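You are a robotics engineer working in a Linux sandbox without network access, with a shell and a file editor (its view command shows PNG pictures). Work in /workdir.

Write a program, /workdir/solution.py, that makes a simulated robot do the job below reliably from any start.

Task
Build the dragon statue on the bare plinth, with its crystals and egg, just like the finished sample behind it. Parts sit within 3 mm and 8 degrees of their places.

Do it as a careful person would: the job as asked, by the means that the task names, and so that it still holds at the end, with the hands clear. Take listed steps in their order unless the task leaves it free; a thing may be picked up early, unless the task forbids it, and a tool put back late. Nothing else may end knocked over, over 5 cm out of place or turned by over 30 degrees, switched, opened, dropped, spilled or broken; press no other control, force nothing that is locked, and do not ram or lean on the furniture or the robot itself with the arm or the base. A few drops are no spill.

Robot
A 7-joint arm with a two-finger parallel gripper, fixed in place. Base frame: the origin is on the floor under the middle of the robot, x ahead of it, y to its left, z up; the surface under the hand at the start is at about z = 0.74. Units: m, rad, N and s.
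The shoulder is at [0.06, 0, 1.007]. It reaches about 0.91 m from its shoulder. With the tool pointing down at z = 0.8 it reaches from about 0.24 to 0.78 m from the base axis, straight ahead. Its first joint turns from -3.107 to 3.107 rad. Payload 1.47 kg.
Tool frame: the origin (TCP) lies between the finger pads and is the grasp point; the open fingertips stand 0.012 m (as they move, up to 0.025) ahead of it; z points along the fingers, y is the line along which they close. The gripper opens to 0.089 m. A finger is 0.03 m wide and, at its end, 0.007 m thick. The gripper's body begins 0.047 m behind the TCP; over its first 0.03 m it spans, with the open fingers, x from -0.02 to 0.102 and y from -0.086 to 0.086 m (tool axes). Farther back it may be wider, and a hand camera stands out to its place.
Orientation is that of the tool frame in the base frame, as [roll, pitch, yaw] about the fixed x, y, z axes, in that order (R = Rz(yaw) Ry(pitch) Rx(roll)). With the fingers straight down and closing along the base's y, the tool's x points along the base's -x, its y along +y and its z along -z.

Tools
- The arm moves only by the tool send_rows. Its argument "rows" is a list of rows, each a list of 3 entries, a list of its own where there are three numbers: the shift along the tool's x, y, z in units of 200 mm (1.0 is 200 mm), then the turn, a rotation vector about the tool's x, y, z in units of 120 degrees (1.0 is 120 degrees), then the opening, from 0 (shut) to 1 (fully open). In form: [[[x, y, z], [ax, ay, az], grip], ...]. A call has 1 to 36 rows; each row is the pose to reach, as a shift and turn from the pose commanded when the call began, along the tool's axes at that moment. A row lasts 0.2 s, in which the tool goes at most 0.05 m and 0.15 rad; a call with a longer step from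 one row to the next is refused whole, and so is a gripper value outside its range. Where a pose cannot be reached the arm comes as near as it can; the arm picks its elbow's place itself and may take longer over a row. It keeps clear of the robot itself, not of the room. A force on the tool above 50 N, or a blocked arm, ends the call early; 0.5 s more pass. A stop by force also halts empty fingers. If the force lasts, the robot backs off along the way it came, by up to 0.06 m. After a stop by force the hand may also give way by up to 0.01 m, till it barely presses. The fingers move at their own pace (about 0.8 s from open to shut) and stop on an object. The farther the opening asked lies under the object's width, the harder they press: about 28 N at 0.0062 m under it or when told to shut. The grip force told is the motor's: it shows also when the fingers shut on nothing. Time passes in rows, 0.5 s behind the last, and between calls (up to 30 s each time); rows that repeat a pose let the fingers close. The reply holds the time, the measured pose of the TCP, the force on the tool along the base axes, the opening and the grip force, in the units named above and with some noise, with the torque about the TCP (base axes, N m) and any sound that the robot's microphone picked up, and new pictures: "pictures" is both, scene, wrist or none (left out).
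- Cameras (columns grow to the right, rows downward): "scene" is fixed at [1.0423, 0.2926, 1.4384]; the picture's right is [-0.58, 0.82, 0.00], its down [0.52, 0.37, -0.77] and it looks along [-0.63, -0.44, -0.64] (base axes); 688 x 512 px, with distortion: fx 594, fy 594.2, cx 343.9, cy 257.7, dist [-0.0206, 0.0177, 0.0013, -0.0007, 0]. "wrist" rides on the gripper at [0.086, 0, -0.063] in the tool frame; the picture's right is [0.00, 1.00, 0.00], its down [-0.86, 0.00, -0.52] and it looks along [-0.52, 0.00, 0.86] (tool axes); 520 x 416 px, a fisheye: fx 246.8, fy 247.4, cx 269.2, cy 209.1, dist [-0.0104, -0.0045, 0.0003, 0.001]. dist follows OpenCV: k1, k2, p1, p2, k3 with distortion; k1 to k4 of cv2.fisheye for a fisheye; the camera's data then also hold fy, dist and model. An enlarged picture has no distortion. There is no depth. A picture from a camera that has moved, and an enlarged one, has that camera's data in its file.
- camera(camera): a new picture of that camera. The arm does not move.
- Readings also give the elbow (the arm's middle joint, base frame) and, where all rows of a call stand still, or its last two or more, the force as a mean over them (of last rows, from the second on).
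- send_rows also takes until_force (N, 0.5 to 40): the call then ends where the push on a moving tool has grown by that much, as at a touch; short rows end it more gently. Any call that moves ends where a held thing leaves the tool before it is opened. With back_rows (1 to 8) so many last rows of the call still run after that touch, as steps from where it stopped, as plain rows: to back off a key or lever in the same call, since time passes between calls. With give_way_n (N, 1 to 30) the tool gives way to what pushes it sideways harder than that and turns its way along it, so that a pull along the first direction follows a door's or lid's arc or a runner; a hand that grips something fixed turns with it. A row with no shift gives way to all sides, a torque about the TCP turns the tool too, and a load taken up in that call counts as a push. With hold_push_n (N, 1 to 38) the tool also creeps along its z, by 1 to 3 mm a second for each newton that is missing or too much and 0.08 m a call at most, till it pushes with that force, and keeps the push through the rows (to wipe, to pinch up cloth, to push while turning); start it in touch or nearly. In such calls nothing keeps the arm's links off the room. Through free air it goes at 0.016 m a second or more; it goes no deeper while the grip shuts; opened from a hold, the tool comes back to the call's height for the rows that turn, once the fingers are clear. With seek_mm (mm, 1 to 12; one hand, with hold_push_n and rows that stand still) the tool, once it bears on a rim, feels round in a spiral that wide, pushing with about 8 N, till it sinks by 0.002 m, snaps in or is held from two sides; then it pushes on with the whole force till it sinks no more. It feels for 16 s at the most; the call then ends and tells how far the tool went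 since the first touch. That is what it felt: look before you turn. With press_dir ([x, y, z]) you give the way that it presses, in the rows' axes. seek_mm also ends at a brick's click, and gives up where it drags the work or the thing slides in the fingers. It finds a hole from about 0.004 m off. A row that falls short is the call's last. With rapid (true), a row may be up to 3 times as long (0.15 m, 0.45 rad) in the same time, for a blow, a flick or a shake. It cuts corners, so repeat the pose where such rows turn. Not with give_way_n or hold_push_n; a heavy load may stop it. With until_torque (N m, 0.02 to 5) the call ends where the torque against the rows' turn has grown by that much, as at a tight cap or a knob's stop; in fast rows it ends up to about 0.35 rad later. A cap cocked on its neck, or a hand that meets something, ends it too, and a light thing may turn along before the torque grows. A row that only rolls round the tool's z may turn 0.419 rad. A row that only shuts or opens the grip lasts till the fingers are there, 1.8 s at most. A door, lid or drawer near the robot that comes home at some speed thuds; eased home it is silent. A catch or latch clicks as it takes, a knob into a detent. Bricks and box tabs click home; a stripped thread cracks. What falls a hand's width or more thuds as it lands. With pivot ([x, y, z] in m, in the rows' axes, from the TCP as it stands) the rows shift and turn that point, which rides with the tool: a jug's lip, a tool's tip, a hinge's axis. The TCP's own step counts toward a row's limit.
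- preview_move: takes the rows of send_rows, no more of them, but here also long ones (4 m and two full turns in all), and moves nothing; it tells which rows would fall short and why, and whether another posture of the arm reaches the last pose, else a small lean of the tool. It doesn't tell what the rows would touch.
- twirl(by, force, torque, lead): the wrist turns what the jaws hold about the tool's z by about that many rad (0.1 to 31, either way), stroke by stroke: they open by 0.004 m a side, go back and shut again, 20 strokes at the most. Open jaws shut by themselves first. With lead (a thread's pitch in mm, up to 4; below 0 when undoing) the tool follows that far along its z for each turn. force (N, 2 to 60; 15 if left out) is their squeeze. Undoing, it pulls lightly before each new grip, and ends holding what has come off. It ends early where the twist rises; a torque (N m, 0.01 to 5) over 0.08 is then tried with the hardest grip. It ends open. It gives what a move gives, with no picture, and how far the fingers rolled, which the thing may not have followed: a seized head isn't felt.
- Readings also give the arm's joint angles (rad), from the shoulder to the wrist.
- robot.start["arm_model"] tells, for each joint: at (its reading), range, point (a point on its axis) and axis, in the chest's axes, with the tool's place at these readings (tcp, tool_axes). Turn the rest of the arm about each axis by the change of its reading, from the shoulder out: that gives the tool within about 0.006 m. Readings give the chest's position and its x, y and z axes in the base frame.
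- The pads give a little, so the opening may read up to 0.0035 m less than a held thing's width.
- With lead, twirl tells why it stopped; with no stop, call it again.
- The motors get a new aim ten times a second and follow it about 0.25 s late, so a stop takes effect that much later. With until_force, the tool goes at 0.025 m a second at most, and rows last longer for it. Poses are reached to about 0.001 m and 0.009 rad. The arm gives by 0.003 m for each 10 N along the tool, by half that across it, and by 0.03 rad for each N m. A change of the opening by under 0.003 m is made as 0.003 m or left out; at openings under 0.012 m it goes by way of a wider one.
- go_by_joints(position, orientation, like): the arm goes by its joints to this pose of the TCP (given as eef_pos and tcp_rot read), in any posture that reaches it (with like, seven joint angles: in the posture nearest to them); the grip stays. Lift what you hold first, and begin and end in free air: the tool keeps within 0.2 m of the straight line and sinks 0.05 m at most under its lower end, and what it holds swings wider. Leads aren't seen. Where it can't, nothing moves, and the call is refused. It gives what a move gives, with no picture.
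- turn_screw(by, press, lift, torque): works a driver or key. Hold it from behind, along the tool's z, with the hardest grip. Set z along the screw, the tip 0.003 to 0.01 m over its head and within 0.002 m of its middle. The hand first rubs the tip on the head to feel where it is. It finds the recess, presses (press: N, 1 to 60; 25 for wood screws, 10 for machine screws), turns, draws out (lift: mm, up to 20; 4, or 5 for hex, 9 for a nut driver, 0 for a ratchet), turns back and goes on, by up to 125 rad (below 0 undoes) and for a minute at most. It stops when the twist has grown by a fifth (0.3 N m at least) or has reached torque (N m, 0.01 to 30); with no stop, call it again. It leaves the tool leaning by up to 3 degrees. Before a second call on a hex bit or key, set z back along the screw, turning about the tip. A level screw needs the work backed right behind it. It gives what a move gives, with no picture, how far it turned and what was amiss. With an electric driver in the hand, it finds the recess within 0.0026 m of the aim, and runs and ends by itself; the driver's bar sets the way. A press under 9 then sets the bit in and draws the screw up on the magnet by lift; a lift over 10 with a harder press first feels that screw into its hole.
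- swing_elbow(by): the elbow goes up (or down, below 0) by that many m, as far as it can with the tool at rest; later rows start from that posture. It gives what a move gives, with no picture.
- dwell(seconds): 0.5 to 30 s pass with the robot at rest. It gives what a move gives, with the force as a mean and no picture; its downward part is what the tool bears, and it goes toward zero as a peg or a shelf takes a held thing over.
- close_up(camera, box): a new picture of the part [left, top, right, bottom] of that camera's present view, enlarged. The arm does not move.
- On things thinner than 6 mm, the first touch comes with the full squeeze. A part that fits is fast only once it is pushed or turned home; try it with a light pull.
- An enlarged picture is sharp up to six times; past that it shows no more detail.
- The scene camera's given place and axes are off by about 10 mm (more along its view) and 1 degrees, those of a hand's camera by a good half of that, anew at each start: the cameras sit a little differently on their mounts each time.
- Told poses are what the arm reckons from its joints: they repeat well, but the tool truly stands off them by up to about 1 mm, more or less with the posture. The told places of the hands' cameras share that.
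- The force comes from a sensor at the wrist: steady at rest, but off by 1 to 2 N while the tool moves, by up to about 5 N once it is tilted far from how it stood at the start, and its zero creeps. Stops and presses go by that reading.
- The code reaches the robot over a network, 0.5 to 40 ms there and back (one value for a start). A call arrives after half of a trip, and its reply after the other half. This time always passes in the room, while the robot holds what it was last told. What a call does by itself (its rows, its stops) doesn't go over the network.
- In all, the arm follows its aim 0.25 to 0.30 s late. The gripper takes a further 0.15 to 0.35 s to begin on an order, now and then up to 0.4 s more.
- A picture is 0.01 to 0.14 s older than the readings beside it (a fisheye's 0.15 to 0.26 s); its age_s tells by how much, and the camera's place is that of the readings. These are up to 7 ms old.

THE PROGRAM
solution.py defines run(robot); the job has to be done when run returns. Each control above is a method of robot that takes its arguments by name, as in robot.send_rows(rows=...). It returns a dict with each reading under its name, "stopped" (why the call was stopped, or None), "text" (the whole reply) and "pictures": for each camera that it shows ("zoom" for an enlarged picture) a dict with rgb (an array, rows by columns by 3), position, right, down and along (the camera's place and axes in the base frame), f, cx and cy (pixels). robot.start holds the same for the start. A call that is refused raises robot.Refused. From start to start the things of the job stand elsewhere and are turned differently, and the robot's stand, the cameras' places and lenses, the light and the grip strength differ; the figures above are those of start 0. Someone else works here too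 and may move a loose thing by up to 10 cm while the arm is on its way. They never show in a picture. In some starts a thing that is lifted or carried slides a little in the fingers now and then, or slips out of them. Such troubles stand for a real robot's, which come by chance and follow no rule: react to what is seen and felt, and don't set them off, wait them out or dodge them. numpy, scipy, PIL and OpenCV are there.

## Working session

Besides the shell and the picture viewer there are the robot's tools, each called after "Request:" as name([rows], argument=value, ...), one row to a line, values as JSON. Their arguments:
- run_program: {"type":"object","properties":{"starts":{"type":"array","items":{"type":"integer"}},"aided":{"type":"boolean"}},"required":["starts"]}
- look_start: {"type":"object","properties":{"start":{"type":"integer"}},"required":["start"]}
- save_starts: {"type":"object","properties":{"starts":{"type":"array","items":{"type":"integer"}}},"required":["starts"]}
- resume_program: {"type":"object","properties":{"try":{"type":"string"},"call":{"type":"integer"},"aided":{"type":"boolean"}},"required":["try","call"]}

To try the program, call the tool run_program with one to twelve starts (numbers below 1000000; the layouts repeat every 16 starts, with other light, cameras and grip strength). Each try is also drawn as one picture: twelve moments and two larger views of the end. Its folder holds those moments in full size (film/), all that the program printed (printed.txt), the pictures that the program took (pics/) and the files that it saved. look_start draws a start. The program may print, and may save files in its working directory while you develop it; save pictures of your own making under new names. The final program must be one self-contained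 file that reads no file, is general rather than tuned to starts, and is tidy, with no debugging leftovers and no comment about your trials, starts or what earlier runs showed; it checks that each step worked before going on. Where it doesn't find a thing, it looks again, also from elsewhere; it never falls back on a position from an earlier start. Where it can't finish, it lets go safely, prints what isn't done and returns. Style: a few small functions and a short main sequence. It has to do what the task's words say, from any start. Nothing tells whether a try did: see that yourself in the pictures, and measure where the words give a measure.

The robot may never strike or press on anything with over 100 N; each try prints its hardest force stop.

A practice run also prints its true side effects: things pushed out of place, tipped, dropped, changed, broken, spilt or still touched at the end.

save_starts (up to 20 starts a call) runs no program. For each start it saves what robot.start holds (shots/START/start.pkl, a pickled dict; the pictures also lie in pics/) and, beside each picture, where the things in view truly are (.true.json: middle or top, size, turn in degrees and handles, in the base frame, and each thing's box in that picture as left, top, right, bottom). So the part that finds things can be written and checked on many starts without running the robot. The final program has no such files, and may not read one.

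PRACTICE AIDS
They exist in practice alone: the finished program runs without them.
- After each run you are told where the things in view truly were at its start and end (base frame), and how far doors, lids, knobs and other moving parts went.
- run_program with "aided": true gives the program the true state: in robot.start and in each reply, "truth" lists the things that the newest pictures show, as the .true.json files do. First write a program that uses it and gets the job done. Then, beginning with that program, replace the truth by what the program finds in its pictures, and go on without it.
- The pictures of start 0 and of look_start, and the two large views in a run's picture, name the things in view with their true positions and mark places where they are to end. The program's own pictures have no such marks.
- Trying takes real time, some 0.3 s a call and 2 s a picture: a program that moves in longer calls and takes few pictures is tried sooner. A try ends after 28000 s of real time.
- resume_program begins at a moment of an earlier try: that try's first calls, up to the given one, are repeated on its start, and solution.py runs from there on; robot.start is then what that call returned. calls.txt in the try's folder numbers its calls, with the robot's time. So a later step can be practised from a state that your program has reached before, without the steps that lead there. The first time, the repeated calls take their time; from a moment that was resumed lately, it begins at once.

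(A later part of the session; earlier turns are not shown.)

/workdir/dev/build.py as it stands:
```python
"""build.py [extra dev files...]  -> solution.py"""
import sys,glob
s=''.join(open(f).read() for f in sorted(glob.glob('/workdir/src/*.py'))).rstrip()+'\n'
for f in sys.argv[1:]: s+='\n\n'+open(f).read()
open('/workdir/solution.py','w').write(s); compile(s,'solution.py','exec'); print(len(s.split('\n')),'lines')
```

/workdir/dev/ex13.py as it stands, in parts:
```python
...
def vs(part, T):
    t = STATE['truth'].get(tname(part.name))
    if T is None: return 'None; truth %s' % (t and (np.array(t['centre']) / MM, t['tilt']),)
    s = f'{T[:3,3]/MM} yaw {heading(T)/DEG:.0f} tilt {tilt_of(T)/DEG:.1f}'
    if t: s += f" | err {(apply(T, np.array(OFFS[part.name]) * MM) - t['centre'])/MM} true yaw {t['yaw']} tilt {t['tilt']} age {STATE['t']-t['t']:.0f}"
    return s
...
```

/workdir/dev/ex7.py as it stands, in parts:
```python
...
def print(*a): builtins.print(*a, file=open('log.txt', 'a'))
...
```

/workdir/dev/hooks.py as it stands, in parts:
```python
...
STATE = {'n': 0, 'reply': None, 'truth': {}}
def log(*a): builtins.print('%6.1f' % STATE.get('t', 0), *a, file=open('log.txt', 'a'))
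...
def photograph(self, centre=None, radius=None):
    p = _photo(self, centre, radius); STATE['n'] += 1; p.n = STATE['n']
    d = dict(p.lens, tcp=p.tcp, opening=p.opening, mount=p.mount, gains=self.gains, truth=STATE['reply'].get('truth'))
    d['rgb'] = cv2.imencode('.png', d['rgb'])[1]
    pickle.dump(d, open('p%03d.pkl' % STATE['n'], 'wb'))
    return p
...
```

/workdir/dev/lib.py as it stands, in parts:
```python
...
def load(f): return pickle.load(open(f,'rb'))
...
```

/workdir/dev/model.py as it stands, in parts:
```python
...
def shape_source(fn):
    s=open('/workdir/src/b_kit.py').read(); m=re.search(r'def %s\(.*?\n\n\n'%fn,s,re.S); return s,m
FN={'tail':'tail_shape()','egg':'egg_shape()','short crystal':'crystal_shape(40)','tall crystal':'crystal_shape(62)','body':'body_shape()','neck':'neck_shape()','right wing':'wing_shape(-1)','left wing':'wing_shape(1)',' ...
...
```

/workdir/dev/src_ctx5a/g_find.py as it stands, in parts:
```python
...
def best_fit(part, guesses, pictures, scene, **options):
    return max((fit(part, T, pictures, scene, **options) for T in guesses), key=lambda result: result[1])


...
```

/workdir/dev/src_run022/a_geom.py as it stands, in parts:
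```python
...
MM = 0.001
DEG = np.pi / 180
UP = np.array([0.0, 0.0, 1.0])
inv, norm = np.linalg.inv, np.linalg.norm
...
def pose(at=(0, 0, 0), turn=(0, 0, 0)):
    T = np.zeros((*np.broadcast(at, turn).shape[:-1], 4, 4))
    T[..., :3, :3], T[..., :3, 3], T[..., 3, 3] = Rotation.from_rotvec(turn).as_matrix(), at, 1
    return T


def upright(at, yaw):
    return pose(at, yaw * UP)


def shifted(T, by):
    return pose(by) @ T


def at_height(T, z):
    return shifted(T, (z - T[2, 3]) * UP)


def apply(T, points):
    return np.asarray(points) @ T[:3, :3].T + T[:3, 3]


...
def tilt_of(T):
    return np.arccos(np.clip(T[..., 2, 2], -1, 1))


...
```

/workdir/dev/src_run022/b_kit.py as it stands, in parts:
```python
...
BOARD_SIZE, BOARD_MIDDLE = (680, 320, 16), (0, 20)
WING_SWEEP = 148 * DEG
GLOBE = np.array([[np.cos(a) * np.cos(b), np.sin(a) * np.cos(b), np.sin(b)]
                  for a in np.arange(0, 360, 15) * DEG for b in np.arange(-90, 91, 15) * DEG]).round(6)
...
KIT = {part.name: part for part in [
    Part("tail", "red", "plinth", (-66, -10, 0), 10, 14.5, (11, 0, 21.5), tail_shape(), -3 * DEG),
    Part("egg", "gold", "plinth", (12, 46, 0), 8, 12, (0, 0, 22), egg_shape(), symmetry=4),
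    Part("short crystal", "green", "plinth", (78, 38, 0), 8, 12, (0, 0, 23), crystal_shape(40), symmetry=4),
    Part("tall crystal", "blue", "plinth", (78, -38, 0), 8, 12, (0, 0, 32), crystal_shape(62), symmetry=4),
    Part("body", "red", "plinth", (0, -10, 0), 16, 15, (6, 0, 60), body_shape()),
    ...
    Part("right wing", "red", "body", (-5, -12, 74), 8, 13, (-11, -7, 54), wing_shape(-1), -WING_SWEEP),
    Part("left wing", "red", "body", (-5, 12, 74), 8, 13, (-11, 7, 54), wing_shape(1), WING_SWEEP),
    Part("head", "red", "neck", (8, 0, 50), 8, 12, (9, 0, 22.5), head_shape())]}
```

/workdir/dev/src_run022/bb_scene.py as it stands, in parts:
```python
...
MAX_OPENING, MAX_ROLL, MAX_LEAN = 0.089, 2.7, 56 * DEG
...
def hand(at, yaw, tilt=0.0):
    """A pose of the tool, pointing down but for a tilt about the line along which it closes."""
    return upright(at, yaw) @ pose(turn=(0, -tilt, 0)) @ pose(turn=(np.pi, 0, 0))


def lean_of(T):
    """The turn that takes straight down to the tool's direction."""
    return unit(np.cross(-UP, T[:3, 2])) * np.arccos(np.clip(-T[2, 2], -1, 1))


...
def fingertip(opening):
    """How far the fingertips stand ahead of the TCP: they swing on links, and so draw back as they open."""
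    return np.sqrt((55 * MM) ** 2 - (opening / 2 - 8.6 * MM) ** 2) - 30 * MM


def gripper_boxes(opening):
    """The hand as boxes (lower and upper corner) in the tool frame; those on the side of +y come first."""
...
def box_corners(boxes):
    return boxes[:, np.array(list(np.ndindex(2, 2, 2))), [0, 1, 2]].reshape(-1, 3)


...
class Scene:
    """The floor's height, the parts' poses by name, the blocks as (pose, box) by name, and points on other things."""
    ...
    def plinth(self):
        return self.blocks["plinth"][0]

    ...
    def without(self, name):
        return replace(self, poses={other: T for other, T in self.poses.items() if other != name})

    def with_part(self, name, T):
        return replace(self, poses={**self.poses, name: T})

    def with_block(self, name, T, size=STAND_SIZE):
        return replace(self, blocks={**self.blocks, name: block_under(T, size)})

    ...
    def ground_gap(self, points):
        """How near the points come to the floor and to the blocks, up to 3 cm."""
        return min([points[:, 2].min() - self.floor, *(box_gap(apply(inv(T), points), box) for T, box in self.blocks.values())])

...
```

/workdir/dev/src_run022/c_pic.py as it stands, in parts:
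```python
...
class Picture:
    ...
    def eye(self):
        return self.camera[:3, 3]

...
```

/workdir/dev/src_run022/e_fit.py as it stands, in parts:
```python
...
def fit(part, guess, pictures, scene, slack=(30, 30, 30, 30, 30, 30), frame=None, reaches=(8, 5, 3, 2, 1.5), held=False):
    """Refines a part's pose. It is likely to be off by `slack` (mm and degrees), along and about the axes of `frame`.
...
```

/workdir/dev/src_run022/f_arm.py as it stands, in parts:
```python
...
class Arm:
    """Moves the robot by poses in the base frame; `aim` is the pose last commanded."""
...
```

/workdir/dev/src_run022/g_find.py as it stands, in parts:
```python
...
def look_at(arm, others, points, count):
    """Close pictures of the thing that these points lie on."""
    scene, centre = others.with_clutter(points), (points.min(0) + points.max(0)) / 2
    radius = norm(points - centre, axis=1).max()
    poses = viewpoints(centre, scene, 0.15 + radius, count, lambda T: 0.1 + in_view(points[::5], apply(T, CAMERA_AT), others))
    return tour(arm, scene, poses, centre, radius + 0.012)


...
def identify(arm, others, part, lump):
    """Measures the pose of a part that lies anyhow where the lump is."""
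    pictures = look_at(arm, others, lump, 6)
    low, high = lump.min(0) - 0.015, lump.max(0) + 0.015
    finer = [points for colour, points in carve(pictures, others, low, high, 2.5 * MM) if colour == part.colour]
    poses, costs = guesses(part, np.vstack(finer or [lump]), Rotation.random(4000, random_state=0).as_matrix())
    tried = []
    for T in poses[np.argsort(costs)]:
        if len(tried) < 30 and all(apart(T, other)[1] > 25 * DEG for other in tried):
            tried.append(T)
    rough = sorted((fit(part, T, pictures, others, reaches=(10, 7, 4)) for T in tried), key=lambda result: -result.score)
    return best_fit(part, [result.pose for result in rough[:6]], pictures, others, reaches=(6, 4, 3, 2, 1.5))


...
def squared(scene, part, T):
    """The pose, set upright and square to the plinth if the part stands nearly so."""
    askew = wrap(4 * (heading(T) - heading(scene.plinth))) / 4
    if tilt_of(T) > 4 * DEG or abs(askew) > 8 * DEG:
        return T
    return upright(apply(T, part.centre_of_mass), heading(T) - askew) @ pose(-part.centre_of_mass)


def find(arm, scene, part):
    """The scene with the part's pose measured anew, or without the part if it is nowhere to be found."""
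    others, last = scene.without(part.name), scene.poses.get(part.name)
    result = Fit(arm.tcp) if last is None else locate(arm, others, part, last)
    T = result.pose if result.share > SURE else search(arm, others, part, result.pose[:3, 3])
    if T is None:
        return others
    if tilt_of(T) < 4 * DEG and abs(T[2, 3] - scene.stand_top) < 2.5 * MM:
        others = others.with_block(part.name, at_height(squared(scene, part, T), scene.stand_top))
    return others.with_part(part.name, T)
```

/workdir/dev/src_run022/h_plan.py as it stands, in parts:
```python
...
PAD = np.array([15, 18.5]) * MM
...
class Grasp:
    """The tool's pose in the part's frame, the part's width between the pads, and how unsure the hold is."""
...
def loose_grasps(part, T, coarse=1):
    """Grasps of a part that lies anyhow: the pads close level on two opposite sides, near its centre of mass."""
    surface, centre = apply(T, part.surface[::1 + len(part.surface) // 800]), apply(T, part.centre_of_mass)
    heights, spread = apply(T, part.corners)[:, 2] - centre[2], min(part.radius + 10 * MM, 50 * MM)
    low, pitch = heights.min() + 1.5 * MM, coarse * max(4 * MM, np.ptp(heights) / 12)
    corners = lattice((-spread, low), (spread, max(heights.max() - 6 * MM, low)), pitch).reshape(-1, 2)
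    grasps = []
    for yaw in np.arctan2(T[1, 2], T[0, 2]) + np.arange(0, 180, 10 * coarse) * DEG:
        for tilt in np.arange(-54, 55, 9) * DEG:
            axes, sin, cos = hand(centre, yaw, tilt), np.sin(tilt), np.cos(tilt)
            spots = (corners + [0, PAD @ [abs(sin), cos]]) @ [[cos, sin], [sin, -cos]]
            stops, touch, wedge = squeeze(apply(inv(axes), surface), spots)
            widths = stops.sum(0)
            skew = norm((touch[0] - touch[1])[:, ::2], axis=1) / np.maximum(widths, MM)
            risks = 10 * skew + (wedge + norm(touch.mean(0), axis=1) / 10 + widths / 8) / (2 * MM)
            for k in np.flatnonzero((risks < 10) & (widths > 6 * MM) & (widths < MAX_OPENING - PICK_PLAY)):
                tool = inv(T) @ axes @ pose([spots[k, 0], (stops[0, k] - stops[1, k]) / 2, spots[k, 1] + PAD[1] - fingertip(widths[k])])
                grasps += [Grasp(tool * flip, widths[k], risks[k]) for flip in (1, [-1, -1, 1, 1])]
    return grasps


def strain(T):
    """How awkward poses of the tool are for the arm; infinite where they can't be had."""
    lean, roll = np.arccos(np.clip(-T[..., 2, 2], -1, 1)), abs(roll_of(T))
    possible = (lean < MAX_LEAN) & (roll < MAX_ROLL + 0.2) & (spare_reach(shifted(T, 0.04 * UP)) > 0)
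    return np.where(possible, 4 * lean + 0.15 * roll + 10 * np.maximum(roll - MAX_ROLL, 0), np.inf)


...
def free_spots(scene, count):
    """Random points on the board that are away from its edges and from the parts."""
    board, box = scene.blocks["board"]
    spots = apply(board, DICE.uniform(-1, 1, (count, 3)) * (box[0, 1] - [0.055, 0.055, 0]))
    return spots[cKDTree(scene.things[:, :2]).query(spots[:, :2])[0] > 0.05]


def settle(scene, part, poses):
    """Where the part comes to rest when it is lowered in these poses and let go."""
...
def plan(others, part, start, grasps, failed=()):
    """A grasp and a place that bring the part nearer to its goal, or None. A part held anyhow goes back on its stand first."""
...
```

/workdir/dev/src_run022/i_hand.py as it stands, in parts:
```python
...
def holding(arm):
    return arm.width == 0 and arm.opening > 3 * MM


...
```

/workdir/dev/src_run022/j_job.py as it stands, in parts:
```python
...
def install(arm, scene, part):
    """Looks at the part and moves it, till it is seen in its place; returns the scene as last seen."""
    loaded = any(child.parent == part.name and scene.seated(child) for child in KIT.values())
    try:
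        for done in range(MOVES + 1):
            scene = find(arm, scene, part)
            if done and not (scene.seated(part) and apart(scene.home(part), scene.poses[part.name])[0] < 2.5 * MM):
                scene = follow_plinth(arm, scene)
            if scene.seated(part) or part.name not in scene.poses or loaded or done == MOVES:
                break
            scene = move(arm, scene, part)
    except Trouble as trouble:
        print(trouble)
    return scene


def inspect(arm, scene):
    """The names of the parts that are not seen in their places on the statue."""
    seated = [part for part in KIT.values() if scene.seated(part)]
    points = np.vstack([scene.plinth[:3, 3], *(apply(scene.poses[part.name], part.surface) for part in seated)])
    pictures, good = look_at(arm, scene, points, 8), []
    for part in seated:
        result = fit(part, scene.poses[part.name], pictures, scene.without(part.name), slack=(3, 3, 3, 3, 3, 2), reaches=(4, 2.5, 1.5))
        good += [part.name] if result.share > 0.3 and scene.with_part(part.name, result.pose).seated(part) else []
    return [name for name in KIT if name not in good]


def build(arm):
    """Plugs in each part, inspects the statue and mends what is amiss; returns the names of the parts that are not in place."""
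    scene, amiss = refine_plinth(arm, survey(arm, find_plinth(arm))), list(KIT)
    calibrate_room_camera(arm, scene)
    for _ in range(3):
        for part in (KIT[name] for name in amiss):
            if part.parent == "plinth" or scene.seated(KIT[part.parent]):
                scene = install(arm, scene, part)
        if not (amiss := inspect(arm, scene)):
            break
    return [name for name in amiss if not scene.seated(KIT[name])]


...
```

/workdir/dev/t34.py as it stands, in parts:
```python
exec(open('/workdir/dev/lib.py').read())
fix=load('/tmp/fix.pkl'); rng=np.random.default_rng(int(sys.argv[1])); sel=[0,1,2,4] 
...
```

View /tmp/m.png

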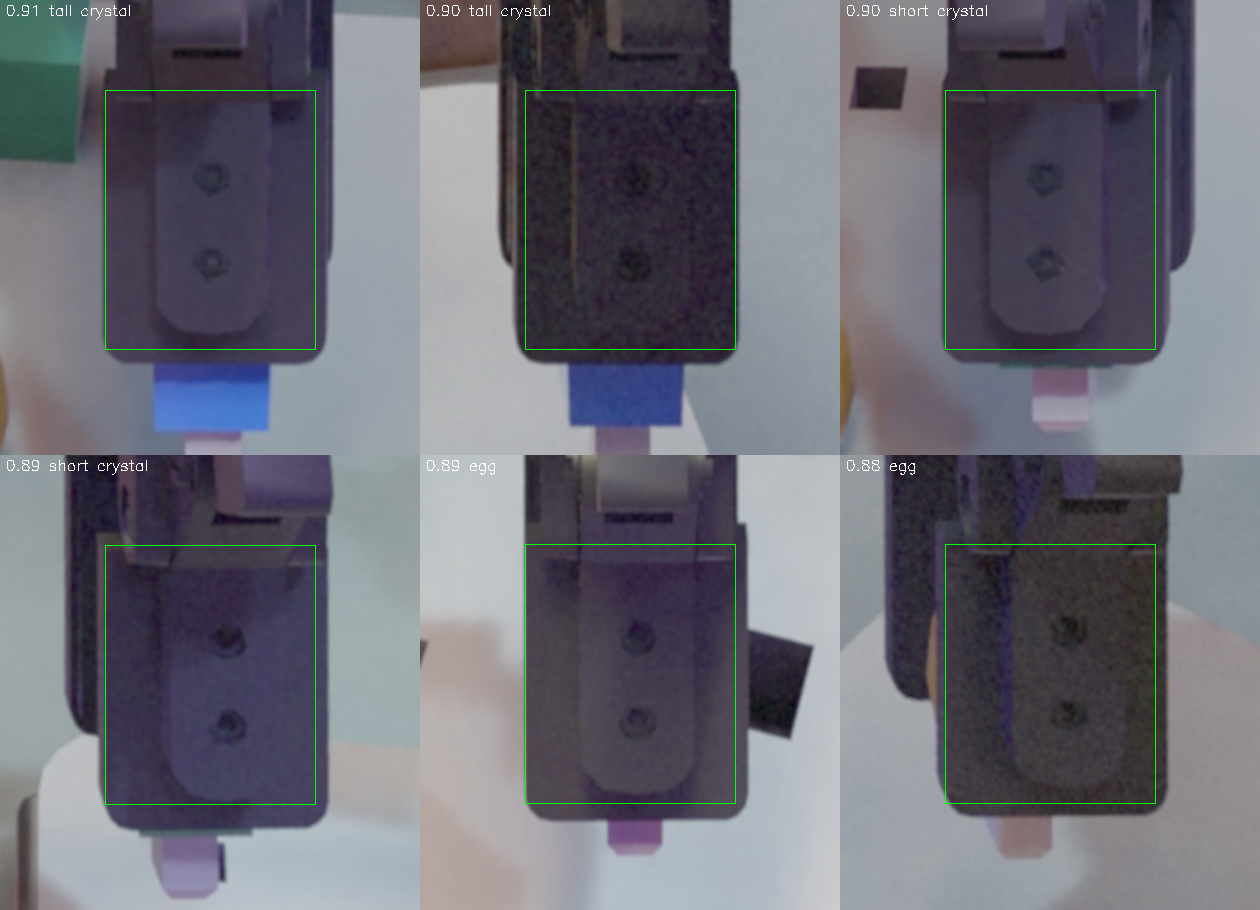

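```bash
cd /workdir && python3 - <<'E'
def sub(f,a,b):
    s=open(f).read(); assert s.count(a)==1,(f,a,s.count(a)); open(f,'w').write(s.replace(a,b))
j='src/j_job.py'
s=open(j).read()
a=s.index('def inspect('); b=s.index('def build(')
s=s[:a]+'''def inspect(arm, scene):
    """The names of the parts that are not seen in their places; a part that carries another one is judged by that."""
    seated = [part for part in KIT.values() if scene.seated(part)]
    points = np.vstack([scene.plinth[:3, 3], *(apply(scene.poses[part.name], part.surface) for part in seated)])
    pictures, good = look_at(arm, scene, points, 8), [part.parent for part in seated]
    for part in seated:
        result = fit(part, scene.poses[part.name], pictures, scene.without(part.name), slack=(3, 3, 3, 3, 3, 2), reaches=(4, 2.5, 1.5))
        good += [part.name] if result.share > 0.35 and scene.with_part(part.name, result.pose).seated(part) else []
    return [name for name in KIT if name not in good]


'''+s[b:]
s=s.replace('''    loaded = any(child.parent == part.name and scene.seated(child) for child in KIT.values())
''','').replace(" or loaded or done"," or done")
open(j,'w').write(s)
h='src/h_plan.py'
sub(h,'''def strain(T):''','''def edge_grasps(part, T):
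    """Grasps of a wing that lies flat: from its arm to the hollow of the opposite rim, with the corners of the pads."""
    plane = T @ upright((0, 0, 0), part.grip_yaw)
    if "wing" not in part.name or abs(plane[2, 1]) < 0.95:
        return []
    ends = apply(plane, np.array(WING_SPAN) * MM)
    (x, y, _), width, grasps = ends[1] - ends[0], norm((ends[1] - ends[0])[:2]), []
    low = max(apply(T, part.corners)[:, 2].min() + 1.5 * MM, ends[:, 2].min() - 5 * MM)
    for yaw in np.arctan2(x, -y) + np.array([0, np.pi]):
        for tilt in np.arange(-54, 55, 3) * DEG:
            corner = hand([*ends.mean(0)[:2], low], yaw, tilt)
            grasps.append(Grasp(inv(T) @ corner @ pose((PAD[0] * np.sign(tilt), 0, -fingertip(width))), width, 5))
    return grasps


def strain(T):''')
sub(h,'''                grasps += [Grasp(tool * flip, widths[k], risks[k]) for flip in (1, [-1, -1, 1, 1])]
    return grasps
''','''                grasps += [Grasp(tool * flip, widths[k], risks[k]) for flip in (1, [-1, -1, 1, 1])]
    return grasps + edge_grasps(part, T)
''')
sub('src/b_kit.py','WING_SWEEP = 148 * DEG\n','WING_SWEEP, WING_SPAN = 148 * DEG, [(4.8, 0, 68), (69, 0, 42)]\n')
g='src/g_find.py'
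sub(g,'''    rough = sorted((fit(part, T, pictures, others, reaches=(10, 7, 4)) for T in tried), key=lambda result: -result.score)
    return best_fit(part, [result.pose for result in rough[:6]], pictures, others, reaches=(6, 4, 3, 2, 1.5))
''','''    tried += list(settle(others, part, np.array(tried[:15])))

    def worth(result):
        return result.score - 30 * max(-others.ground_gap(apply(result.pose, part.corners)) / MM - 2, 0)

    rough = sorted((fit(part, T, pictures, others, reaches=(10, 7, 4)) for T in tried), key=worth)
    return max((fit(part, result.pose, pictures, others, reaches=(6, 4, 3, 2, 1.5)) for result in rough[-8:]), key=worth)
''')
sub(g,'''        others = others.with_block(part.name, at_height(squared(scene, part, T), scene.stand_top))
''','''        others = others.with_block(part.name, at_height(squared(scene, part, T), scene.stand_top))
    elif tilt_of(T) > 25 * DEG and (gap := others.ground_gap(apply(T, part.corners))) < 2 * MM:
        T = shifted(T, -gap * UP)
''')
E
cat > /tmp/a.py <<'E'
exec(open('/workdir/dev/lib.py').read())
sc=Scene(**load('runs/022_start64/after_right_wing.pkl')[0]); part=KIT['left wing']; sc=sc.without(part.name)
print(apply(upright((0,0,0),-part.grip_yaw),part.centre_of_mass)/MM)
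rng=np.random.default_rng(1)
spots=free_spots(sc,40)[:8]
Ts=settle(sc,part,pose(spots+.05*UP,Rotation.random(len(spots),random_state=1).as_rotvec())@pose(-part.centre_of_mass))
for T in Ts:
    t=time.time(); gs=loose_grasps(part,T); eg=edge_grasps(part,T); r=plan(sc,part,T,gs)
    pl=T@upright((0,0,0),part.grip_yaw)
    s='at %s ny %.2f top %.0f ends %s edge %d'%(T[:3,3]/MM,pl[2,1],np.degrees(np.arctan2(T[1,2],T[0,2])),apply(pl,np.array(WING_SPAN)*MM)[:,2]/MM-756,len(eg))
    if r: g,p=r; s+=' -> %s cost %.1f w %.0f risk %.1f lean %.0f / %.0f'%(p.name,p.cost,g.width/MM,g.risk,norm(lean_of(T@g.tool))/DEG,norm(lean_of(p.pose@g.tool))/DEG)
    if eg: s+=' low %.1f'%(apply(T@eg[5].tool,box_corners(gripper_boxes(eg[5].width)))[:,2].min()/MM-756)
    print(s,'%.0fs'%(time.time()-t),flush=True)
E
python3 /tmp/a.py
```

```text
[32.63 -0.02 49.14]
at [ 588.66 -458.48  773.67] ny 1.00 top 97 ends [18.2 21.7] edge 74 -> stand cost 0.0 w 55 risk 9.4 lean 54 / 45 low 8.1 1s
at [485.11 113.44 777.92] ny 1.00 top -42 ends [22.15 19.5 ] edge 74 -> board cost 11.9 w 65 risk 5.7 lean 0 / 2 low 11.3 10s
at [704.42  67.49 775.17] ny 1.00 top -4 ends [19.04 20.31] edge 74 -> board cost 11.8 w 73 risk 5.5 lean 0 / 1 low 8.9 7s
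at [ 513.16 -312.07  786.81] ny 0.96 top -55 ends [13.37 24.01] edge 74 -> board cost 11.3 w 41 risk 6.2 lean 18 / 8 low 4.3 6s
at [ 649.26 -455.41  787.27] ny -0.97 top 168 ends [13.98 23.69] edge 74 -> board cost 11.5 w 13 risk 4.3 lean 18 / 1 low 4.0 8s
at [591.27  56.16 777.87] ny 0.99 top 83 ends [15.82 25.56] edge 74 -> board cost 11.8 w 43 risk 6.1 lean 9 / 4 low 8.0 7s
at [670.86  68.84 764.66] ny 0.95 top 61 ends [ 2.9 24.8] edge 0 -> board cost 11.8 w 43 risk 6.6 lean 9 / 9 5s
at [ 546.39 -304.74  782.46] ny 0.70 top -134 ends [62.42 19.37] edge 0 -> stand cost 0.1 w 9 risk 5.5 lean 0 / 56 1s
```

```bash
cd /workdir && cat > dev/ex15.py <<'E'
CAP, MOVES = 4200, 5
INJ = {'todo': None, 'count': 0}
def skip_names(rng): return ['body', 'neck'] if rng.random() < 0.5 else ['neck'] if rng.random() < 0.5 else ['body']
_pick = pick
def pick(arm, scene, part, grasp):
    if INJ['todo'] is None:
        INJ['rng'] = np.random.default_rng(int(abs(arm.room_camera.first.eye[0]) * 1e5)); skip = skip_names(INJ['rng'])
        INJ['todo'] = [n for n in KIT if n not in skip]
    INJ['loose'] = grasp.risk > 0 and (part, scene.poses[part.name])
    r = _pick(arm, scene, part, grasp); INJ['loose'] = None
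    INJ['count'] = int(INJ['rng'].choice([2, 2, 3, 5, 6, 6])) if r and part.name in INJ['todo'] else 0
    if INJ['count']: INJ['todo'].remove(part.name)
    return r
_grip = Arm.grip
def grip(self, width):
    if not INJ.get('loose') or width: return _grip(self, width)
    a = self.room_camera.photograph(self.tcp[:3, 3], 0.06).n; _grip(self, width); f = self.force
    b = self.room_camera.photograph(self.tcp[:3, 3], 0.06).n
    log('   closed p%d p%d opening %.1f force' % (a, b, self.opening / MM), f, vs(*INJ['loose']))
Arm.grip = grip
_send2 = Arm.send
def send(self, path, **options):
    if INJ['count'] and holding(self):
        INJ['count'] -= 1
        if not INJ['count']:
            k = int(INJ['rng'].integers(1, len(path) + 1))
            _send2(self, path[:k], **options)
            self.robot.send_rows(rows=[[[0, 0, 0], [0, 0, 0], min(1, (self.opening + 0.006) / MAX_OPENING)]] * 3)
            _send2(self, [self.aim]); log('INJECT drop', STATE['part'], self.tcp[:3, 3] / MM, 'opening %.1f' % (self.opening / MM), 'call', STATE['calls'])
            return 'dropped'
    return _send2(self, path, **options)
Arm.send = send
def inspect(arm, scene): return []
E
python3 dev/build.py dev/hooks.py dev/ex13.py dev/ex15.py
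```

```text
1673 lines
```

Request:
run_program(starts=[70,71,72,73,74,75,76,77], aided=true)

```text
start 70: the program ran to its end; ended at 3974 s after 2317 calls; force stops 1, the hardest at 50 N; side effects: none; picture: runs/023_start70/film.png
truly, at the start (base frame, m): dragon body middle [0.485, 0.012, 0.803], turned -90.0 degrees; dragon tail middle [0.483, -0.369, 0.793], turned -90.0 degrees; tall crystal middle [0.48, -0.48, 0.799], turned -90.0 degrees; short crystal middle [0.58, 0.1, 0.788], turned -90.0 degrees; dragon egg middle [0.48, 0.105, 0.785], turned -90.0 degrees; right dragon wing middle [0.661, -0.396, 0.817], turned -90.0 degrees; left dragon wing middle [0.663, 0.034, 0.817], turned -90.0 degrees; dragon neck middle [0.578, -0.46, 0.792], turned 0.0 degrees; dragon head middle [0.57, -0.005, 0.79], turned -90.0 degrees; reel deck rewind button middle [0.39, 0.475, 0.894], slid to -0.0 (shut 0.0, open 0.002); reel deck wind button middle [0.432, 0.475, 0.894], slid to -0.0 (shut 0.0, open 0.002); reel deck play button middle [0.474, 0.475, 0.894], slid to -0.0 (shut 0.0, open 0.002); reel deck stop button middle [0.516, 0.475, 0.894], slid to -0.0 (shut 0.0, open 0.002); reel deck zero button middle [0.558, 0.475, 0.894], slid to -0.0 (shut 0.0, open 0.002)
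truly, at the end (base frame, m): dragon body middle [0.601, -0.188, 0.813], turned -90.0 degrees; dragon tail middle [0.584, -0.266, 0.803], turned -90.0 degrees; tall crystal middle [0.629, -0.112, 0.809], turned 0.0 degrees; short crystal middle [0.552, -0.112, 0.798], turned -90.0 degrees; dragon egg middle [0.545, -0.178, 0.795], turned 90.0 degrees; right dragon wing middle [0.458, -0.036, 0.771], turned 154.0 degrees; left dragon wing middle [0.708, 0.077, 0.775], turned 64.0 degrees; dragon neck middle [0.601, -0.167, 0.876], turned -90.0 degrees; dragon head middle [0.479, -0.473, 0.785], turned 75.0 degrees; bare dragon plinth middle [0.59, -0.19, 0.77], turned -90.0 degrees; figurine board middle [0.57, -0.19, 0.764], turned -90.0 degrees; red patch plug middle [0.652, 0.214, 0.747], turned 180.0 degrees; sample dragon statue middle [0.836, -0.032, 0.841], turned -92.0 degrees
truly, parts that move: reel deck rewind button slides from 0 (shut) to 2 (open) mm: -0 at the start, -0 to -0 on the way, -0 at the end; reel deck wind button slides from 0 (shut) to 2 (open) mm: -0 at the start, -0 to -0 on the way, -0 at the end; reel deck play button slides from 0 (shut) to 2 (open) mm: -0 at the start, -0 to -0 on the way, -0 at the end; reel deck stop button slides from 0 (shut) to 2 (open) mm: -0 at the start, -0 to -0 on the way, -0 at the end; reel deck zero button slides from 0 (shut) to 2 (open) mm: -0 at the start, -0 to -0 on the way, -0 at the end
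The statue is built.

start 71: the program ran to its end; ended at 3177 s after 1871 calls; force stops 0; side effects: none; picture: runs/023_start71/film.png
truly, at the start (base frame, m): dragon body middle [0.535, 0.012, 0.803], turned -90.0 degrees; dragon tail middle [0.533, -0.369, 0.793], turned -90.0 degrees; tall crystal middle [0.53, -0.48, 0.799], turned -90.0 degrees; short crystal middle [0.63, 0.1, 0.788], turned -90.0 degrees; dragon egg middle [0.53, 0.105, 0.785], turned -90.0 degrees; right dragon wing middle [0.711, -0.396, 0.817], turned -90.0 degrees; left dragon wing middle [0.713, 0.034, 0.817], turned -90.0 degrees; dragon neck middle [0.628, -0.46, 0.792], turned 0.0 degrees; dragon head middle [0.62, -0.005, 0.79], turned -90.0 degrees; reel deck rewind button middle [0.44, 0.475, 0.894], slid to -0.0 (shut 0.0, open 0.002)
truly, at the end (base frame, m): dragon body middle [0.65, -0.188, 0.813], turned -89.0 degrees; dragon tail middle [0.5, -0.426, 0.769], turned 104.0 degrees; tall crystal middle [0.678, -0.112, 0.809], turned 0.0 degrees; short crystal middle [0.602, -0.112, 0.798], turned 90.0 degrees; dragon egg middle [0.869, -0.228, 0.753], turned -97.0 degrees; right dragon wing middle [0.735, -0.269, 0.76], turned 109.0 degrees; left dragon wing middle [0.73, -0.058, 0.76], turned -45.0 degrees; dragon neck middle [0.65, -0.167, 0.876], turned -89.0 degrees; dragon head middle [0.65, -0.155, 0.924], turned -90.0 degrees; bare dragon plinth middle [0.64, -0.19, 0.77], turned -90.0 degrees; figurine board middle [0.62, -0.19, 0.764], turned -90.0 degrees; sample dragon statue middle [0.901, -0.017, 0.841], turned -93.0 degrees
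truly, parts that move: reel deck rewind button slides from 0 (shut) to 2 (open) mm: -0 at the start, -0 to -0 on the way, -0 at the end; reel deck zero button slides from 0 (shut) to 2 (open) mm: -0 at the start, -0 to -0 on the way, -0 at the end; reel deck stop button slides from 0 (shut) to 2 (open) mm: -0 at the start, -0 to -0 on the way, -0 at the end; reel deck wind button slides from 0 (shut) to 2 (open) mm: -0 at the start, -0 to -0 on the way, -0 at the end; reel deck play button slides from 0 (shut) to 2 (open) mm: -0 at the start, -0 to -0 on the way, -0 at the end
there is no place to look from
there is no way to take the right wing
there is no way to take the left wing
The statue is built.

start 72: the program ran to its end; ended at 2243 s after 1380 calls; force stops 0; side effects: none; picture: runs/023_start72/film.png
truly, at the start (base frame, m): dragon body middle [0.535, 0.012, 0.803], turned -90.0 degrees; dragon tail middle [0.533, -0.369, 0.793], turned -90.0 degrees; tall crystal middle [0.53, -0.48, 0.799], turned -90.0 degrees; short crystal middle [0.63, 0.1, 0.788], turned -90.0 degrees; dragon egg middle [0.53, 0.105, 0.785], turned -90.0 degrees; right dragon wing middle [0.711, -0.396, 0.817], turned -90.0 degrees; left dragon wing middle [0.713, 0.034, 0.817], turned -90.0 degrees; dragon neck middle [0.628, -0.46, 0.792], turned 0.0 degrees; dragon head middle [0.62, -0.005, 0.79], turned -90.0 degrees; bare dragon plinth middle [0.64, -0.19, 0.77], turned -90.0 degrees; figurine board middle [0.62, -0.19, 0.764], turned -90.0 degrees
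truly, at the end (base frame, m): dragon body middle [0.56, -0.048, 0.791], turned -177.0 degrees; dragon tail middle [0.542, -0.212, 0.769], turned 57.0 degrees; tall crystal middle [0.677, -0.113, 0.809], turned 179.0 degrees; short crystal middle [0.602, -0.112, 0.798], turned 180.0 degrees; dragon egg middle [0.593, -0.178, 0.795], turned -180.0 degrees; right dragon wing middle [0.712, -0.397, 0.817], turned -90.0 degrees; left dragon wing middle [0.713, 0.033, 0.817], turned -90.0 degrees; dragon neck middle [0.628, -0.46, 0.792], turned 0.0 degrees; dragon head middle [0.62, -0.005, 0.79], turned -90.0 degrees; reel deck zero button middle [0.608, 0.475, 0.894], slid to -0.0 (shut 0.0, open 0.002); red patch plug middle [0.788, 0.214, 0.747], turned 180.0 degrees; red patch plug middle [0.702, 0.214, 0.747], turned 180.0 degrees; green patch plug middle [0.827, 0.214, 0.747], turned -180.0 degrees; red patch lead middle [0.745, 0.32, 0.743]; reel deck stop button middle [0.566, 0.475, 0.894], slid to -0.0 (shut 0.0, open 0.002); green patch lead middle [0.87, 0.32, 0.743]
truly, parts that move: reel deck play button slides from 0 (shut) to 2 (open) mm: -0 at the start, -0 to -0 on the way, -0 at the end; reel deck stop button slides from 0 (shut) to 2 (open) mm: -0 at the start, -0 to -0 on the way, -0 at the end; reel deck wind button slides from 0 (shut) to 2 (open) mm: -0 at the start, -0 to -0 on the way, -0 at the end; reel deck zero button slides from 0 (shut) to 2 (open) mm: -0 at the start, -0 to -0 on the way, -0 at the end; reel deck rewind button slides from 0 (shut) to 2 (open) mm: -0 at the start, -0 to -0 on the way, -0 at the end
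there is no place to look from
The statue is built.

start 73: the program ran to its end; ended at 3131 s after 1878 calls; force stops 0; side effects: dr tail on the floor; dr wing near on the floor; picture: runs/023_start73/film.png
truly, at the start (base frame, m): dragon body middle [0.585, 0.012, 0.803], turned -90.0 degrees; dragon tail middle [0.583, -0.369, 0.793], turned -90.0 degrees; tall crystal middle [0.58, -0.48, 0.799], turned -90.0 degrees; short crystal middle [0.68, 0.1, 0.788], turned -90.0 degrees; dragon egg middle [0.58, 0.105, 0.785], turned -90.0 degrees; right dragon wing middle [0.761, -0.396, 0.817], turned -90.0 degrees; left dragon wing middle [0.763, 0.034, 0.817], turned -90.0 degrees; dragon neck middle [0.678, -0.46, 0.792], turned 0.0 degrees; dragon head middle [0.67, -0.005, 0.79], turned -90.0 degrees; reel deck rewind button middle [0.49, 0.475, 0.894], slid to -0.0 (shut 0.0, open 0.002); reel deck wind button middle [0.532, 0.475, 0.894], slid to -0.0 (shut 0.0, open 0.002); reel deck speed knob middle [0.245, 0.475, 0.9], turned to 0.0 degrees (shut 0.0, open 60.0); reel deck play button middle [0.574, 0.475, 0.894], slid to -0.0 (shut 0.0, open 0.002); reel deck stop button middle [0.616, 0.475, 0.894], slid to -0.0 (shut 0.0, open 0.002); reel deck zero button middle [0.658, 0.475, 0.894], slid to -0.0 (shut 0.0, open 0.002); red patch plug middle [0.752, 0.214, 0.747], turned 180.0 degrees
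truly, at the end (base frame, m): dragon body middle [0.703, -0.182, 0.813], turned -97.0 degrees; dragon tail middle [0.265, 0.036, 0.009], turned -60.0 degrees; tall crystal middle [0.74, -0.11, 0.809], turned 172.0 degrees; short crystal middle [0.664, -0.1, 0.798], turned 173.0 degrees; dragon egg middle [0.58, 0.105, 0.785], turned 87.0 degrees; right dragon wing middle [0.619, -0.361, 0.776], turned -137.0 degrees; dragon neck middle [0.705, -0.161, 0.876], turned -96.0 degrees; dragon head middle [0.867, -0.155, 0.751], turned 165.0 degrees; bare dragon plinth middle [0.693, -0.183, 0.77], turned -97.0 degrees; figurine board middle [0.67, -0.19, 0.764], turned -90.0 degrees; sample dragon statue middle [0.955, -0.091, 0.841], turned -82.0 degrees
truly, parts that move: reel deck rewind button slides from 0 (shut) to 2 (open) mm: -0 at the start, -0 to -0 on the way, -0 at the end; reel deck wind button slides from 0 (shut) to 2 (open) mm: -0 at the start, -0 to -0 on the way, -0 at the end; reel deck speed knob turns from 0 (shut) to 60 (open) degrees: 0 at the start, 0 to 0 on the way, 0 at the end; reel deck play button slides from 0 (shut) to 2 (open) mm: -0 at the start, -0 to -0 on the way, -0 at the end; reel deck stop button slides from 0 (shut) to 2 (open) mm: -0 at the start, -0 to -0 on the way, -0 at the end; reel deck zero button slides from 0 (shut) to 2 (open) mm: -0 at the start, -0 to -0 on the way, -0 at the end
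there is no place to look from
The statue is built.

start 74: the program ran to its end; ended at 4015 s after 2536 calls; force stops 0; side effects: dr wing near on the floor; dr wing far is still touched; picture: runs/023_start74/film.png
truly, at the start (base frame, m): dragon body middle [0.535, 0.062, 0.803], turned -90.0 degrees; dragon tail middle [0.533, -0.319, 0.793], turned -90.0 degrees; tall crystal middle [0.53, -0.43, 0.799], turned -90.0 degrees; short crystal middle [0.63, 0.15, 0.788], turned -90.0 degrees; dragon egg middle [0.53, 0.155, 0.785], turned -90.0 degrees; right dragon wing middle [0.711, -0.346, 0.817], turned -90.0 degrees; left dragon wing middle [0.714, 0.084, 0.817], turned -90.0 degrees; dragon neck middle [0.628, -0.41, 0.792], turned 0.0 degrees; dragon head middle [0.62, 0.045, 0.79], turned -90.0 degrees; bare dragon plinth middle [0.64, -0.14, 0.77], turned -90.0 degrees; figurine board middle [0.62, -0.14, 0.764], turned -90.0 degrees; red patch plug middle [0.702, 0.264, 0.747], turned 180.0 degrees
truly, at the end (base frame, m): dragon body middle [0.65, -0.138, 0.813], turned -89.0 degrees; dragon tail middle [0.539, -0.157, 0.765], turned -15.0 degrees; tall crystal middle [0.678, -0.062, 0.809], turned 180.0 degrees; short crystal middle [0.602, -0.062, 0.798], turned -90.0 degrees; dragon egg middle [0.594, -0.128, 0.795], turned 1.0 degrees; left dragon wing middle [-0.696, 0.231, 0.006], turned 76.0 degrees; dragon neck middle [0.649, -0.117, 0.876], turned -88.0 degrees; dragon head middle [0.649, -0.106, 0.924], turned -89.0 degrees; bare dragon plinth middle [0.64, -0.14, 0.77], turned -90.0 degrees; figurine board middle [0.62, -0.14, 0.764], turned -90.0 degrees; sample dragon statue middle [0.903, 0.034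, 0.841], turned -91.0 degrees
truly, parts that move: reel deck zero button slides from 0 (shut) to 2 (open) mm: -0 at the start, -0 to -0 on the way, -0 at the end; reel deck play button slides from 0 (shut) to 2 (open) mm: -0 at the start, -0 to -0 on the way, -0 at the end; reel deck wind button slides from 0 (shut) to 2 (open) mm: -0 at the start, -0 to -0 on the way, -0 at the end; reel deck rewind button slides from 0 (shut) to 2 (open) mm: -0 at the start, -0 to -0 on the way, -0 at the end; reel deck stop button slides from 0 (shut) to 2 (open) mm: -0 at the start, -0 to -0 on the way, -0 at the end
there is no place to look from
The statue is built.

start 75: the program ran to its end; ended at 3401 s after 2037 calls; force stops 0; side effects: dr egg on the floor; picture: runs/023_start75/film.png
truly, at the start (base frame, m): dragon body middle [0.485, 0.012, 0.803], turned -90.0 degrees; dragon tail middle [0.483, -0.369, 0.793], turned -90.0 degrees; tall crystal middle [0.48, -0.48, 0.799], turned -90.0 degrees; short crystal middle [0.58, 0.1, 0.788], turned -90.0 degrees; dragon egg middle [0.48, 0.105, 0.785], turned -90.0 degrees; right dragon wing middle [0.662, -0.396, 0.817], turned -90.0 degrees; left dragon wing middle [0.663, 0.034, 0.817], turned -90.0 degrees; dragon neck middle [0.578, -0.46, 0.792], turned 0.0 degrees; dragon head middle [0.57, -0.004, 0.79], turned -90.0 degrees; bare dragon plinth middle [0.59, -0.19, 0.77], turned -90.0 degrees; figurine board middle [0.57, -0.19, 0.764], turned -90.0 degrees
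truly, at the end (base frame, m): dragon body middle [0.6, -0.187, 0.813], turned -90.0 degrees; dragon tail middle [0.599, -0.267, 0.795], turned 178.0 degrees; tall crystal middle [0.628, -0.112, 0.809], turned 0.0 degrees; short crystal middle [0.552, -0.112, 0.798], turned 90.0 degrees; right dragon wing middle [0.633, -0.362, 0.782], turned 46.0 degrees; left dragon wing middle [0.564, -0.233, 0.899], turned -90.0 degrees; dragon neck middle [0.6, -0.167, 0.876], turned -90.0 degrees; dragon head middle [0.599, -0.155, 0.924], turned -89.0 degrees; bare dragon plinth middle [0.59, -0.189, 0.77], turned -90.0 degrees; figurine board middle [0.57, -0.19, 0.764], turned -90.0 degrees; sample dragon statue middle [0.861, -0.112, 0.841], turned -105.0 degrees
truly, parts that move: reel deck zero button slides from 0 (shut) to 2 (open) mm: -0 at the start, -0 to -0 on the way, -0 at the end; reel deck stop button slides from 0 (shut) to 2 (open) mm: -0 at the start, -0 to -0 on the way, -0 at the end; reel deck play button slides from 0 (shut) to 2 (open) mm: -0 at the start, -0 to -0 on the way, -0 at the end; reel deck wind button slides from 0 (shut) to 2 (open) mm: -0 at the start, -0 to -0 on the way, -0 at the end; reel deck rewind button slides from 0 (shut) to 2 (open) mm: -0 at the start, -0 to -0 on the way, -0 at the end
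there is no place to look from
The statue is built.

start 76: the program ran to its end; ended at 3989 s after 2478 calls; force stops 0; side effects: dr tail on the floor; picture: runs/023_start76/film.png
truly, at the start (base frame, m): dragon body middle [0.585, 0.012, 0.803], turned -90.0 degrees; dragon tail middle [0.583, -0.369, 0.793], turned -90.0 degrees; tall crystal middle [0.58, -0.48, 0.799], turned -90.0 degrees; short crystal middle [0.68, 0.1, 0.788], turned -90.0 degrees; dragon egg middle [0.58, 0.105, 0.785], turned -90.0 degrees; right dragon wing middle [0.761, -0.396, 0.817], turned -90.0 degrees; left dragon wing middle [0.763, 0.034, 0.817], turned -90.0 degrees; dragon neck middle [0.678, -0.46, 0.792], turned 0.0 degrees; dragon head middle [0.67, -0.005, 0.79], turned -90.0 degrees
truly, at the end (base frame, m): dragon body middle [0.695, -0.191, 0.813], turned -91.0 degrees; tall crystal middle [0.724, -0.116, 0.809], turned -92.0 degrees; short crystal middle [0.648, -0.115, 0.798], turned 179.0 degrees; dragon egg middle [0.577, 0.054, 0.769], turned 177.0 degrees; right dragon wing middle [0.761, -0.413, 0.776], turned -109.0 degrees; left dragon wing middle [0.632, -0.396, 0.771], turned 130.0 degrees; dragon neck middle [0.695, -0.171, 0.876], turned -90.0 degrees; dragon head middle [0.695, -0.159, 0.924], turned -87.0 degrees; bare dragon plinth middle [0.685, -0.193, 0.77], turned -91.0 degrees; figurine board middle [0.665, -0.193, 0.764], turned -91.0 degrees; sample dragon statue middle [0.936, -0.071, 0.841], turned -81.0 degrees
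truly, parts that move: reel deck zero button slides from 0 (shut) to 2 (open) mm: -0 at the start, -0 to -0 on the way, -0 at the end; reel deck stop button slides from 0 (shut) to 2 (open) mm: -0 at the start, -0 to -0 on the way, -0 at the end; reel deck wind button slides from 0 (shut) to 2 (open) mm: -0 at the start, -0 to -0 on the way, -0 at the end; reel deck play button slides from 0 (shut) to 2 (open) mm: -0 at the start, -0 to -0 on the way, -0 at the end; reel deck rewind button slides from 0 (shut) to 2 (open) mm: -0 at the start, -0 to -0 on the way, -0 at the end; reel deck speed knob turns from 0 (shut) to 60 (open) degrees: 0 at the start, 0 to 0 on the way, 0 at the end
The statue is built.

start 77: the program ran to its end; ended at 3618 s after 2213 calls; force stops 0; side effects: none; picture: runs/023_start77/film.png
truly, at the start (base frame, m): dragon body middle [0.535, 0.012, 0.803], turned -90.0 degrees; dragon tail middle [0.533, -0.369, 0.793], turned -90.0 degrees; tall crystal middle [0.53, -0.48, 0.799], turned -90.0 degrees; short crystal middle [0.63, 0.1, 0.788], turned -90.0 degrees; dragon egg middle [0.53, 0.105, 0.785], turned -90.0 degrees; right dragon wing middle [0.712, -0.396, 0.817], turned -90.0 degrees; left dragon wing middle [0.713, 0.034, 0.817], turned -90.0 degrees; dragon neck middle [0.628, -0.46, 0.792], turned 0.0 degrees; dragon head middle [0.62, -0.004, 0.79], turned -90.0 degrees; bare dragon plinth middle [0.64, -0.19, 0.77], turned -90.0 degrees; figurine board middle [0.62, -0.19, 0.764], turned -90.0 degrees
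truly, at the end (base frame, m): dragon body middle [0.65, -0.187, 0.813], turned -89.0 degrees; dragon tail middle [0.564, -0.232, 0.781], turned -82.0 degrees; tall crystal middle [0.678, -0.111, 0.809], turned 0.0 degrees; short crystal middle [0.602, -0.111, 0.798], turned 89.0 degrees; dragon egg middle [0.594, -0.177, 0.795], turned 180.0 degrees; right dragon wing middle [0.726, -0.273, 0.774], turned 47.0 degrees; left dragon wing middle [0.531, -0.159, 0.78], turned -128.0 degrees; dragon neck middle [0.65, -0.166, 0.876], turned -89.0 degrees; dragon head middle [0.65, -0.154, 0.924], turned -89.0 degrees; bare dragon plinth middle [0.64, -0.189, 0.77], turned -90.0 degrees; figurine board middle [0.62, -0.19, 0.764], turned -90.0 degrees; sample dragon statue middle [0.906, -0.017, 0.841], turned -88.0 degrees
truly, parts that move: reel deck zero button slides from 0 (shut) to 2 (open) mm: -0 at the start, -0 to -0 on the way, -0 at the end; reel deck stop button slides from 0 (shut) to 2 (open) mm: -0 at the start, -0 to -0 on the way, -0 at the end; reel deck rewind button slides from 0 (shut) to 2 (open) mm: -0 at the start, -0 to -0 on the way, -0 at the end; reel deck wind button slides from 0 (shut) to 2 (open) mm: -0 at the start, -0 to -0 on the way, -0 at the end; reel deck play button slides from 0 (shut) to 2 (open) mm: -0 at the start, -0 to -0 on the way, -0 at the end
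The statue is built.
```

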